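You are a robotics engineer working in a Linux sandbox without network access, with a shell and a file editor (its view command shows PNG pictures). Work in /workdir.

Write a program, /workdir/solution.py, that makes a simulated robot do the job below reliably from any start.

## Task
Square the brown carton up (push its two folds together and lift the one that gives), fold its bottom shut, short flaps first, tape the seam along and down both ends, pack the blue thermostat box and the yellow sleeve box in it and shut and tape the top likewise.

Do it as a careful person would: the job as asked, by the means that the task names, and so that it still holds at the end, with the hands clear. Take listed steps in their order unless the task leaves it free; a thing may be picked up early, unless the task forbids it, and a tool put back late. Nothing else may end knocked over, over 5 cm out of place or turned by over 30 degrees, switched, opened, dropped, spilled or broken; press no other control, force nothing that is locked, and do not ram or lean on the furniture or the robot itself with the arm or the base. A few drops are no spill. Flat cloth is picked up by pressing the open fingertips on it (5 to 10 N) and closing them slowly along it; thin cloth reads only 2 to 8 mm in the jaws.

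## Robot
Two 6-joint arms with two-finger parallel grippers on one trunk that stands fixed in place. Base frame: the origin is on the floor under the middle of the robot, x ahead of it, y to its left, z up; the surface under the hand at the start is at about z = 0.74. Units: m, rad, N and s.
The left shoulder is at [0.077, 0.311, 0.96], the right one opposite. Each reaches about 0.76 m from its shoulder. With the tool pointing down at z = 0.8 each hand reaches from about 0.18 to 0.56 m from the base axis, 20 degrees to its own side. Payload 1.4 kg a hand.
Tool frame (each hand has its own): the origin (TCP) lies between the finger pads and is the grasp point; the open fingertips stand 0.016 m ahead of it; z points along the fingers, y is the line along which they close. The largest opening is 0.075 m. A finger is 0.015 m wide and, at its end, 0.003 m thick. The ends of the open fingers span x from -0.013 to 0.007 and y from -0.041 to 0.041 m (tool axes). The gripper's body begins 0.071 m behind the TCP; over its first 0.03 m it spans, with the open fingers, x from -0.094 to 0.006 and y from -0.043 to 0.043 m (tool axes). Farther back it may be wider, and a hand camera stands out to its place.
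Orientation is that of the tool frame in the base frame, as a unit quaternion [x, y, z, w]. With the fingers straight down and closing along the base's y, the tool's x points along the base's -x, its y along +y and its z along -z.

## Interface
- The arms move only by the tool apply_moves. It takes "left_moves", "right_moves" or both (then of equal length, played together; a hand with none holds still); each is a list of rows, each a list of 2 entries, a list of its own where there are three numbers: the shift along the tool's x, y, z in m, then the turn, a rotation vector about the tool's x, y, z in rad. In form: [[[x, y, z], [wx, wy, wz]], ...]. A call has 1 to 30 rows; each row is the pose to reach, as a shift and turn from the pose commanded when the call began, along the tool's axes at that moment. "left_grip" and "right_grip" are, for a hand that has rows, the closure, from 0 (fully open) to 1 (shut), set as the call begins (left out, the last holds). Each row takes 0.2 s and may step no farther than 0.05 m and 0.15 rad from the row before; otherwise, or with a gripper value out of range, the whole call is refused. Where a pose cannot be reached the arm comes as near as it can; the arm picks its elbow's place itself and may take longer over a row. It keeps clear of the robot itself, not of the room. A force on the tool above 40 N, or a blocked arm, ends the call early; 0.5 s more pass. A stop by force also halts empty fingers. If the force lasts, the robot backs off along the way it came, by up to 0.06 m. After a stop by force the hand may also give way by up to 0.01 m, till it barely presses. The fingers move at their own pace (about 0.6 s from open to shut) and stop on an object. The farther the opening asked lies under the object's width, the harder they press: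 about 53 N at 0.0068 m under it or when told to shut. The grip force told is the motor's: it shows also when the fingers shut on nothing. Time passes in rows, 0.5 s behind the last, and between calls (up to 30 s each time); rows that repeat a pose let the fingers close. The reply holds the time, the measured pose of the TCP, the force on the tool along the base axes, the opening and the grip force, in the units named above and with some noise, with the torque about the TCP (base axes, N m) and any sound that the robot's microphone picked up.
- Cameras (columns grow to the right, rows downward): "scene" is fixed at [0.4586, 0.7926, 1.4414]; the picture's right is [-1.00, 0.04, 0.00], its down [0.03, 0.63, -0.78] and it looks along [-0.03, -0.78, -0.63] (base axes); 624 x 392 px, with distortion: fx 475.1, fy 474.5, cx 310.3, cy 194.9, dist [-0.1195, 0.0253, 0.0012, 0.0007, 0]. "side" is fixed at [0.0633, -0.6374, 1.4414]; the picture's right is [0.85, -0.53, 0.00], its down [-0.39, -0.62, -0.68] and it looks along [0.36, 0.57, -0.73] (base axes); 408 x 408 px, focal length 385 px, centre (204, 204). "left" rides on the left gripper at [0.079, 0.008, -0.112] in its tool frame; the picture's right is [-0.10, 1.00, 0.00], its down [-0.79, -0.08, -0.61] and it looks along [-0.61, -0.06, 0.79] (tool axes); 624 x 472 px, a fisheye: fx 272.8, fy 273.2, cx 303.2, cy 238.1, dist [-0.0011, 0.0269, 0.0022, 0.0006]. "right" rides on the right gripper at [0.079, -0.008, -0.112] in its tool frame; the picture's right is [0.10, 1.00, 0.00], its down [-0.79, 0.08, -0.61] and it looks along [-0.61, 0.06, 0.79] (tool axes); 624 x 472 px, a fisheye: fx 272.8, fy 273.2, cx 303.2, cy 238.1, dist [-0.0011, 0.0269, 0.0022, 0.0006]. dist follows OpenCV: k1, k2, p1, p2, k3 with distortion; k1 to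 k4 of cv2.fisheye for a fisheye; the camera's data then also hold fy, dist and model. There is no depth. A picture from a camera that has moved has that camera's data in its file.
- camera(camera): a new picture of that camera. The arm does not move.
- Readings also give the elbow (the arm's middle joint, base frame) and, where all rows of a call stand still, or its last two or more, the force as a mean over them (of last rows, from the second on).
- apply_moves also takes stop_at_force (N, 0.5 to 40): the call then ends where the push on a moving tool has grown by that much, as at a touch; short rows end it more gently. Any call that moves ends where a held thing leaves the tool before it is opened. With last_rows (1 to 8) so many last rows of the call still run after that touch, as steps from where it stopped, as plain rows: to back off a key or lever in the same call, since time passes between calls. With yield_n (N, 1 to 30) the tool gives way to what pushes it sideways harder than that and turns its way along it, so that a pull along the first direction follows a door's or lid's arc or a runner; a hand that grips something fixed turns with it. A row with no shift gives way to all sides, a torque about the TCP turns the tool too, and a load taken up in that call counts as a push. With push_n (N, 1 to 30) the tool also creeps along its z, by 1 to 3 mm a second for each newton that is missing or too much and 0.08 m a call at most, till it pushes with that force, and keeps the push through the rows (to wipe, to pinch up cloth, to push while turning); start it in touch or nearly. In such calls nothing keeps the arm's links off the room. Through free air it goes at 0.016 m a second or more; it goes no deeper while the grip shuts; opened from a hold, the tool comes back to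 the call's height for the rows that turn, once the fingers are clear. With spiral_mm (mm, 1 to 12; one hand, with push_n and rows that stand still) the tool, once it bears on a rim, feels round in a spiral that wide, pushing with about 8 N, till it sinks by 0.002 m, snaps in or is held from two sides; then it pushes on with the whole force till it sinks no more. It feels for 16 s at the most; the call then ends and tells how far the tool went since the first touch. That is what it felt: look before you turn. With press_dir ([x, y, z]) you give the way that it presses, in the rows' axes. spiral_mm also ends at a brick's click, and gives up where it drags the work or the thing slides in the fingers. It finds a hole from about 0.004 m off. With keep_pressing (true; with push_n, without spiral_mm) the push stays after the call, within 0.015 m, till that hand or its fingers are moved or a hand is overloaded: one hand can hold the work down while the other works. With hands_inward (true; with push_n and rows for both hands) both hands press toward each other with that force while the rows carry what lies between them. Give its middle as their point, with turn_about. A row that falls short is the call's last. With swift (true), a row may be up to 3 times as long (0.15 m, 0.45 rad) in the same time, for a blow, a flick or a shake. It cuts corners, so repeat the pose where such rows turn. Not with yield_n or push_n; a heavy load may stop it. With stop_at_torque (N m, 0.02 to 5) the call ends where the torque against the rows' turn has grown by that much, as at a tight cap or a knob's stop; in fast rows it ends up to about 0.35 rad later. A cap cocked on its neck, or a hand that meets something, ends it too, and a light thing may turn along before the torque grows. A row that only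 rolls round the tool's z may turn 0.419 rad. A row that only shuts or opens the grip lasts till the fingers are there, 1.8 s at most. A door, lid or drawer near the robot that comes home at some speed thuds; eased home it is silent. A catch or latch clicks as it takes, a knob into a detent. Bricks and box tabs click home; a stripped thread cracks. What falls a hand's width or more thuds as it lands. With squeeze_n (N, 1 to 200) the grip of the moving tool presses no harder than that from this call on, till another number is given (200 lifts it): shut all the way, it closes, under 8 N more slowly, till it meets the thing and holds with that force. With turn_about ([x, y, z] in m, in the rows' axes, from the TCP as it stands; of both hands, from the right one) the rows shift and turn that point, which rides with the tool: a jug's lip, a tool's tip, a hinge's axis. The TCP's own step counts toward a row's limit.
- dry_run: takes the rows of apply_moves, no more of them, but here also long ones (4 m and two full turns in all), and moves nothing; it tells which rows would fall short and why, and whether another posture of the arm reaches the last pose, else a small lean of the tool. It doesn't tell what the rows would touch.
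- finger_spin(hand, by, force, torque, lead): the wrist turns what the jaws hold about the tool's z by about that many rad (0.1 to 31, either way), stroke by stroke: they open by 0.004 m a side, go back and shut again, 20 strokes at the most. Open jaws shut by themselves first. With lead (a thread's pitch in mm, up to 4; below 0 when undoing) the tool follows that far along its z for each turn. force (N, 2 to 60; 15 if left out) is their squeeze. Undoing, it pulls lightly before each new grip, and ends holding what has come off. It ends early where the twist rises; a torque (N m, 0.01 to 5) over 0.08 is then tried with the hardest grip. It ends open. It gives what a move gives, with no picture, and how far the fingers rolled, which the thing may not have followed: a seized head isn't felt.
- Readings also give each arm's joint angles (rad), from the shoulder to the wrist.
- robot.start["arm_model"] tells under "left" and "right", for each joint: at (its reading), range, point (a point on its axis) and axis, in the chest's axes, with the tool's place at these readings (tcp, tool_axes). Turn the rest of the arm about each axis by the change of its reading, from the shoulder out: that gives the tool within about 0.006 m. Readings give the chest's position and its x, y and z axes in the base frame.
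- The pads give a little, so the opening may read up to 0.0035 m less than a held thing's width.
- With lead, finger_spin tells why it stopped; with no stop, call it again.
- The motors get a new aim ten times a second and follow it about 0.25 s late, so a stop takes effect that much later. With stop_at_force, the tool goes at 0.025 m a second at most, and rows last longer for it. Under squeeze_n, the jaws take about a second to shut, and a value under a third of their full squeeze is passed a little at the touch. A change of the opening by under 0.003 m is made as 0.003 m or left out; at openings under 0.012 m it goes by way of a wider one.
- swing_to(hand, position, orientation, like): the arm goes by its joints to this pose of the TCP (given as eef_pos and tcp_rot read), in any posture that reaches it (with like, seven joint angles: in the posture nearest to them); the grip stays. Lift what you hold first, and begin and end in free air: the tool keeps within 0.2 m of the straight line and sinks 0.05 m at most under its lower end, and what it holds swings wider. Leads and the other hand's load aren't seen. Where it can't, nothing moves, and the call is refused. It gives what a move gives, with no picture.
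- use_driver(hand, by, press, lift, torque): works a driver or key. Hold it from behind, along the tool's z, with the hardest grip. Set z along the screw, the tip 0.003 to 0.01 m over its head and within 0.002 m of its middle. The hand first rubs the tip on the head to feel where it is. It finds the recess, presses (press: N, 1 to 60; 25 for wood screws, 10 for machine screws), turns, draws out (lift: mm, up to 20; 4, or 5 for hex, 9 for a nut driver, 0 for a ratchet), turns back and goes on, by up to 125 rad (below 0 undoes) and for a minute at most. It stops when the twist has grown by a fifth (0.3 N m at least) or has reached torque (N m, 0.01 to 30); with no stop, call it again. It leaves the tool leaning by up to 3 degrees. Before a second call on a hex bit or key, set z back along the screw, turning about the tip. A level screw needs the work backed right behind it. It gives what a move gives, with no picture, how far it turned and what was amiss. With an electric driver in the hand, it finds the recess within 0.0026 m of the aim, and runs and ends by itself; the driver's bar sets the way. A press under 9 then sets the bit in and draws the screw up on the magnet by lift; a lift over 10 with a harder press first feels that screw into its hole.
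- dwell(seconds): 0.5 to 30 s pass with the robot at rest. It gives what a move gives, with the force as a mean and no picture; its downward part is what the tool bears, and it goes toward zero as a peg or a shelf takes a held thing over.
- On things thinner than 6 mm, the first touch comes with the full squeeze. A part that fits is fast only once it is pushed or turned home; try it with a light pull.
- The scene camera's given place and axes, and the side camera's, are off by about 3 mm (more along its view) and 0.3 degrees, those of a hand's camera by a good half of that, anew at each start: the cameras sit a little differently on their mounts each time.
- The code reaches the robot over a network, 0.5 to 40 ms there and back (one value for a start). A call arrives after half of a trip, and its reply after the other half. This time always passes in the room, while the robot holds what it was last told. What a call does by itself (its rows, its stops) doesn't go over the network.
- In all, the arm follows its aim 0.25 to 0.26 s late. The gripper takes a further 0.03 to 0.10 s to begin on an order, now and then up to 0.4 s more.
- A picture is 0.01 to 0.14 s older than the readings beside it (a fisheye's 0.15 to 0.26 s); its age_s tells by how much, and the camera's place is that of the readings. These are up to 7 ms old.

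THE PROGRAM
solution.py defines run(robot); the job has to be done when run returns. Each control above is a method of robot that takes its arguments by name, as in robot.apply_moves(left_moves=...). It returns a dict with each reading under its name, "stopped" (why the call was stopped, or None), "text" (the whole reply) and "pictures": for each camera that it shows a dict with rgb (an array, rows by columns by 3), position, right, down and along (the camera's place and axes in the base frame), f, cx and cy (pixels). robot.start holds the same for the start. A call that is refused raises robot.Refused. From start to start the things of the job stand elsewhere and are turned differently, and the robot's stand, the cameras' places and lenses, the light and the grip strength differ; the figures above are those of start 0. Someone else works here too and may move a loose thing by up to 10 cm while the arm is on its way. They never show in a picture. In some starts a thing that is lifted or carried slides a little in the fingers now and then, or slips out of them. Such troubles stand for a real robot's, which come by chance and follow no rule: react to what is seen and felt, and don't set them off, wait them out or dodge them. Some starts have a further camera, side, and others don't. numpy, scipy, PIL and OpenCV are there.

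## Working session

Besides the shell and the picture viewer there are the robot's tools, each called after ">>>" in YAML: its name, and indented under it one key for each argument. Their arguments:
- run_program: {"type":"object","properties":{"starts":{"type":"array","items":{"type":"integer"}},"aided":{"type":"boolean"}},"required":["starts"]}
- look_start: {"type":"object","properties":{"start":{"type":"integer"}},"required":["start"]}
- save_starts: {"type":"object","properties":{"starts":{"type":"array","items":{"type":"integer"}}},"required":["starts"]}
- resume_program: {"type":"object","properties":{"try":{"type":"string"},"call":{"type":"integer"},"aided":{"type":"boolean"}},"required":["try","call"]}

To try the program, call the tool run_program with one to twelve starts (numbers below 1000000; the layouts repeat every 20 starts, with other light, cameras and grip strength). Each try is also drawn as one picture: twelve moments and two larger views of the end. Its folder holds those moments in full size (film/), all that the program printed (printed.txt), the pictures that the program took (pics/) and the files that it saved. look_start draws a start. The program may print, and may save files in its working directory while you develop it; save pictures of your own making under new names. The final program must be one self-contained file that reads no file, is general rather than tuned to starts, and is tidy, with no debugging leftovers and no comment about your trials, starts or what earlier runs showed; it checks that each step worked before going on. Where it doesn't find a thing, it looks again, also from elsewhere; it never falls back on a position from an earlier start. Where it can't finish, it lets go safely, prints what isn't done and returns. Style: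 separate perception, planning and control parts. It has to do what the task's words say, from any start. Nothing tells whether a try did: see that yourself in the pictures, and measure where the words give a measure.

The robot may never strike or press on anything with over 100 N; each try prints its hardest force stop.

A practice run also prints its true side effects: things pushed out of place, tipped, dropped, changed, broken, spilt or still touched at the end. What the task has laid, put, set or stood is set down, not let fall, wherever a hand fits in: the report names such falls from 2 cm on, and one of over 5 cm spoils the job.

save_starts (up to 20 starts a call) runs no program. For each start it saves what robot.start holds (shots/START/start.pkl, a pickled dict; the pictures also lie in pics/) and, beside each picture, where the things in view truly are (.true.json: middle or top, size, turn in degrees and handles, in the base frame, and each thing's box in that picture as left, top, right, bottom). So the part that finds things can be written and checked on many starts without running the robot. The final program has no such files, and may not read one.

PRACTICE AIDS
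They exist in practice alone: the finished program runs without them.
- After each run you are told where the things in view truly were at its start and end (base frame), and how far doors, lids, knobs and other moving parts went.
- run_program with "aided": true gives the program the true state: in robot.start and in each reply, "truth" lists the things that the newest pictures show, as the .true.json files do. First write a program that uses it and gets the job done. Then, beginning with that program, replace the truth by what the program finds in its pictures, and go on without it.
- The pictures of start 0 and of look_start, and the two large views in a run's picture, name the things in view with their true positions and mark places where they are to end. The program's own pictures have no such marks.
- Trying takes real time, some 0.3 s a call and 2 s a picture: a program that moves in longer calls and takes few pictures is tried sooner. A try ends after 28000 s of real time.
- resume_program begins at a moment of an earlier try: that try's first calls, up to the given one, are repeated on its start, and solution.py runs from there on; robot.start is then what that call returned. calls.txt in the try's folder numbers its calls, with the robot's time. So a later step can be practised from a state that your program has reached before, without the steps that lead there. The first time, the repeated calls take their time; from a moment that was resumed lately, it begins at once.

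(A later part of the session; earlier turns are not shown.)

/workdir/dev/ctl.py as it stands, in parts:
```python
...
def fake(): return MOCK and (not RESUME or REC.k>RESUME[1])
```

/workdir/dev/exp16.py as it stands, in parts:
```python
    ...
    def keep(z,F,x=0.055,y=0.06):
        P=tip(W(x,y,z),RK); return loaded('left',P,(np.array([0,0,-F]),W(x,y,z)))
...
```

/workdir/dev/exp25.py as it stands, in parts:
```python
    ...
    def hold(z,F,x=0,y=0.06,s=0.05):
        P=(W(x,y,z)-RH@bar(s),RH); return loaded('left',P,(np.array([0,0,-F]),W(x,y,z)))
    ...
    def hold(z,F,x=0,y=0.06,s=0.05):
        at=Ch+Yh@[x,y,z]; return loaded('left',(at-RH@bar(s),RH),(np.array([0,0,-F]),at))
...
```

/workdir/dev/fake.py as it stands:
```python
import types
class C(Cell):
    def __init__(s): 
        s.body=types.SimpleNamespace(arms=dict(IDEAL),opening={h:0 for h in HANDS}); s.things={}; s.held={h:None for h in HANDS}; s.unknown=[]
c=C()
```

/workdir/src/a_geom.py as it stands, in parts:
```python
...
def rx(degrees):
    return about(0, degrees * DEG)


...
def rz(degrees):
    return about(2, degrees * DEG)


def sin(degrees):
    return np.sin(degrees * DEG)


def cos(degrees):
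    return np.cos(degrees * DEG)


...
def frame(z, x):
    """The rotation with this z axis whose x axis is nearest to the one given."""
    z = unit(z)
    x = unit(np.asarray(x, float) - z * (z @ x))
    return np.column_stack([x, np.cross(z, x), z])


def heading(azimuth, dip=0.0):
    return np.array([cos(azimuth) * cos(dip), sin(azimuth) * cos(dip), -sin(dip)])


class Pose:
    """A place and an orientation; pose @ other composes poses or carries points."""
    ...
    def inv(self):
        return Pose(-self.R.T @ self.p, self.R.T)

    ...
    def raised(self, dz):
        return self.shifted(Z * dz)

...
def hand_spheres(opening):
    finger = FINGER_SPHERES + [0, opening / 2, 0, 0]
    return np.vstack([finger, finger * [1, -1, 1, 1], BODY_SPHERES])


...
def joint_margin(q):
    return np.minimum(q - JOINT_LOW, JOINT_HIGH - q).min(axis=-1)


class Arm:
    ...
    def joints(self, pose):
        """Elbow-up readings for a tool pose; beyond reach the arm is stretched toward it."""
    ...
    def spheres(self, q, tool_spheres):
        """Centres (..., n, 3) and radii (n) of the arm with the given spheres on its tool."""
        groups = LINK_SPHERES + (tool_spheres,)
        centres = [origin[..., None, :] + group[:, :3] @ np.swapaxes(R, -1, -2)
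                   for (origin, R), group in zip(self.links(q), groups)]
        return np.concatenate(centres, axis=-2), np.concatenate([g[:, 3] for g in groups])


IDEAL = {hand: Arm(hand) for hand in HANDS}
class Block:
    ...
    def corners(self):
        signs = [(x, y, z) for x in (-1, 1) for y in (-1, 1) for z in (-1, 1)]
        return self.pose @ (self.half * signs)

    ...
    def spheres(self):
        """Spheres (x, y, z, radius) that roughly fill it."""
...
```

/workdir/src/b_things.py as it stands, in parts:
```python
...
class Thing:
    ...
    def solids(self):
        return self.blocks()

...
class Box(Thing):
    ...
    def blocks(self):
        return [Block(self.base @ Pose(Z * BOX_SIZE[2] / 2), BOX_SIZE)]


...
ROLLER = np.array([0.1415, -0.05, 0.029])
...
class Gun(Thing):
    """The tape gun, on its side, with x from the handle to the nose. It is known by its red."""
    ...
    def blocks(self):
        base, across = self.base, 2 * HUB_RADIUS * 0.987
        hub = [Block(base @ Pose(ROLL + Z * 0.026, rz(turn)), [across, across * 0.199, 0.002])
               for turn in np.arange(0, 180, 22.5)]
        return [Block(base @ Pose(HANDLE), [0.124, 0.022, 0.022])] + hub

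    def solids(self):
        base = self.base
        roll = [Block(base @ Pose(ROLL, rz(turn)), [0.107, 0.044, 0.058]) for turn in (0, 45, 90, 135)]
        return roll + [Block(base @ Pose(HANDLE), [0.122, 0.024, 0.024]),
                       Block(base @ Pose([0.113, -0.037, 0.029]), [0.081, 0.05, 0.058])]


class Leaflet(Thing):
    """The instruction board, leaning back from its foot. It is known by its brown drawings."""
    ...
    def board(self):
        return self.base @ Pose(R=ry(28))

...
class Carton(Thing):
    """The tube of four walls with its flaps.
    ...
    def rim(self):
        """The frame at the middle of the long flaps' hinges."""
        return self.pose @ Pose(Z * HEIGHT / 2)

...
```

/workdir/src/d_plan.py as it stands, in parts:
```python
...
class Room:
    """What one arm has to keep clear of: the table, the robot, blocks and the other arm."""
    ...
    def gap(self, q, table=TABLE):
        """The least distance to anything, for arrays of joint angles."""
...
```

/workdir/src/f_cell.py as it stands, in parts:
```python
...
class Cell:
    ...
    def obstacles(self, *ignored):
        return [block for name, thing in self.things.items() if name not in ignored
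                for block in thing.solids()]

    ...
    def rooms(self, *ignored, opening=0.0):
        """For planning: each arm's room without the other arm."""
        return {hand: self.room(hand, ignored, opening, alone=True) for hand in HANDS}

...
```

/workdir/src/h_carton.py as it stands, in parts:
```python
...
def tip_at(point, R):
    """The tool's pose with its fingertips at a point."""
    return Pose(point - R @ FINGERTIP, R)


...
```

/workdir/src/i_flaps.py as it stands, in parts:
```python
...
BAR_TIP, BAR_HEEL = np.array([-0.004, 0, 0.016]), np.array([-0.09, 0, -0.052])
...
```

```bash
cd /workdir; cat > /tmp/opt.py <<'E'
exec(open('/workdir/dev/sol.py').read()); exec(open('/workdir/dev/fake.py').read())
import sys
under=float(sys.argv[1]); leaf={'t':(.49,-.12,1),'u':(.51,-.23,-15),'m':(.56,-.27,-7),'f':(.62,-.26,-4)}[sys.argv[2]]
c.things={'leaflet':Leaflet(x=leaf[0],y=leaf[1],yaw=leaf[2])}
NOSE_DOWN=np.array([[0,0,-1],[0,-1,0],[-1,0,0.]])
def gun_at(k,y,z,lean):
    R=k.rim.R@rx(-lean)@NOSE_DOWN; return Pose(k.rim@[0,y,z]-R@ROLLER,R)
GS=np.vstack([b.spheres() for b in Gun(origin=Pose()).solids()]); HS=hand_spheres(.022); RL=c.rooms()['left']; BL=c.obstacles()
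L=52
def ev(v,show=False):
    xc,yc,yaw,t,gx,a,el,roll,kx,ky,ah=v
    k=Carton(x=xc,y=yc,yaw=yaw,under=under,near=42,far=42,left=88,right=88); gr=Pose([gx,-.017,.024],frame([sin(t),0,-cos(t)],X)); gi=gr.inv()
    RR=Room(IDEAL['right'],np.vstack([HS,np.c_[gi@GS[:,:3],GS[:,3]]]),BL); rooms={'left':RL,'right':RR}
    w1=[gun_at(k,*p)@gr for p in [(-.15,.03,10),(-.13,-.06,10),(-.12,.02,10),(-.01,.015,-5)]]; w2=[gun_at(k,*p)@gr for p in [(.04,.015,15),(.095,.015,L),(.123,.01,L),(.12,-.06,L),(.13,-.06,32)]]
    R=k.rim.R@frame(heading(ah,57),Z); hold=Pose(k.rim@[0,.06,0]-R@((BAR_TIP+BAR_HEEL)/2),R)
    R=k.rim.R@frame(heading(a,el),Z)@rz(-roll); keep=tip_at(k.rim@[kx,ky,0],R)
    qr=np.array([IDEAL['right'].joints(p) for p in w1+w2]); ql=np.array([IDEAL['left'].joints(p) for p in (hold,hold.raised(.075),keep,keep.raised(.03))])
    mr=joint_margin(qr).min(); ml=joint_margin(ql).min(); gr_=RR.gap(qr).min(); gl=RL.gap(ql).min()
    A,ra=IDEAL['left'].spheres(ql,RL.tool_spheres); B,rb=IDEAL['right'].spheres(qr,RR.tool_spheres)
    d=lambda a,b:(np.linalg.norm(a[:,None]-b.reshape(-1,3)[None],axis=-1)-ra[:,None]-np.tile(rb,len(b))).min()
    gh=d(A[0],B[3:4]); gk=d(A[2],B[3:])
    low=(A[2][ra>.012][:,2]-ra[ra>.012]).min()-k.rim.p[2]
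    lf=-(c.things['leaflet'].board.inv()@np.vstack([b.corners() for b in k.blocks()]))[:,0].max()
    sc=[mr/.18,gr_/.03,ml/.13,gl/.025,gh/.025,gk/.035,abs(cos(ah))/.8,(low+.01)/.018,lf/.018]
    if show: print(under,sys.argv[2],'%.2f'%min(sc),np.round(v,3).tolist(),np.round(sc,1))
    return min(sc)+0.02*np.minimum(sc,2).mean()
lo=np.array([.33,-.28,5,-10,-.09,-220,30,-90,.03,-.0,-200]); hi=np.array([.47,0,70,35,-.058,-100,80,90,.06,.085,-130])
for seed,m in enumerate(([.40,-.1,45,15,-.062,-150,58,0,.05,.05,-155],[.41,-.18,22,15,-.062,-150,58,0,.05,.05,-150])):
  rng=np.random.default_rng(seed); m=np.array(m,float); sd=(hi-lo)*.12
  for it in range(26):
    V=np.clip(m+sd*rng.standard_normal((50,11)),lo,hi); V[0]=m; f=np.array([ev(v) for v in V]); e=V[np.argsort(-f)[:10]]; m=e.mean(0); sd=.7*sd+.3*e.std(0)*1.2
  ev(e[0],True)
E
export OMP_NUM_THREADS=1; (for l in t u f; do python3 /tmp/opt.py 0 $l; done > /tmp/o0 &  for l in t u f; do python3 /tmp/opt.py 90 $l; done > /tmp/o1; wait); cat /tmp/o0 /tmp/o1; cp /tmp/opt.py dev/opt_tape.py
```

```text
0.0 t 0.73 [0.349, -0.097, 38.403, 16.197, -0.06, -167.339, 57.546, 29.072, 0.059, 0.065, -163.952] [2.1 0.7 1.5 4.1 0.7 0.8 1.2 0.7 0.8]
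0.0 t 0.62 [0.334, -0.158, 31.724, 1.452, -0.065, -146.462, 57.445, -0.088, 0.06, 0.073, -153.621] [2.4 0.8 0.9 4.1 0.8 0.6 1.1 0.7 1.8]
0.0 u 0.82 [0.38, -0.036, 48.316, 4.571, -0.064, -174.107, 58.821, 37.787, 0.06, 0.069, -156.705] [3.6 1.  0.9 4.2 0.8 0.8 1.1 1.  2.3]
0.0 u 0.67 [0.348, -0.123, 35.647, 9.866, -0.064, -148.63, 57.914, 2.526, 0.06, 0.079, -161.614] [2.2 0.8 2.  4.1 0.8 0.7 1.2 0.7 2.7]
0.0 f 0.75 [0.403, -0.079, 46.349, 6.76, -0.069, -166.72, 58.111, 27.2, 0.06, 0.076, -157.054] [3.7 1.7 0.9 4.1 0.8 0.7 1.2 0.8 4.9]
0.0 f 0.70 [0.379, -0.114, 39.598, 11.216, -0.06, -160.573, 58.241, 16.456, 0.06, 0.085, -157.668] [2.8 1.5 1.4 4.1 0.8 0.7 1.2 0.7 6. ]
90.0 t 0.76 [0.342, -0.176, 31.477, 16.25, -0.068, -169.501, 57.942, 29.452, 0.06, 0.075, -160.758] [1.6 0.9 1.6 3.5 0.8 0.8 1.2 0.8 1.4]
90.0 t 0.71 [0.335, -0.182, 28.283, 22.788, -0.062, -161.12, 58.221, 20.16, 0.06, 0.085, -154.5] [1.4 0.9 1.3 3.7 0.8 0.7 1.1 0.7 1.9]
90.0 u 0.74 [0.375, -0.079, 42.823, 13.043, -0.066, -172.207, 57.6, 32.174, 0.059, 0.078, -163.151] [2.8 0.9 1.8 4.  0.7 0.8 1.2 0.8 2. ]
90.0 u 0.71 [0.359, -0.152, 31.814, 21.902, -0.061, -155.778, 58.323, 18.982, 0.06, 0.085, -157.166] [1.7 0.9 1.5 3.8 0.8 0.7 1.2 0.7 1.8]
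90.0 f 0.75 [0.418, -0.061, 49.048, 7.962, -0.079, -168.337, 57.717, 28.688, 0.06, 0.072, -161.975] [2.5 0.9 1.3 4.  0.8 0.8 1.2 0.7 4.2]
90.0 f 0.71 [0.389, -0.118, 37.949, 22.661, -0.064, -168.367, 57.946, 32.935, 0.06, 0.085, -163.403] [2.3 0.9 1.4 3.8 0.7 0.7 1.2 0.8 5.5]
```

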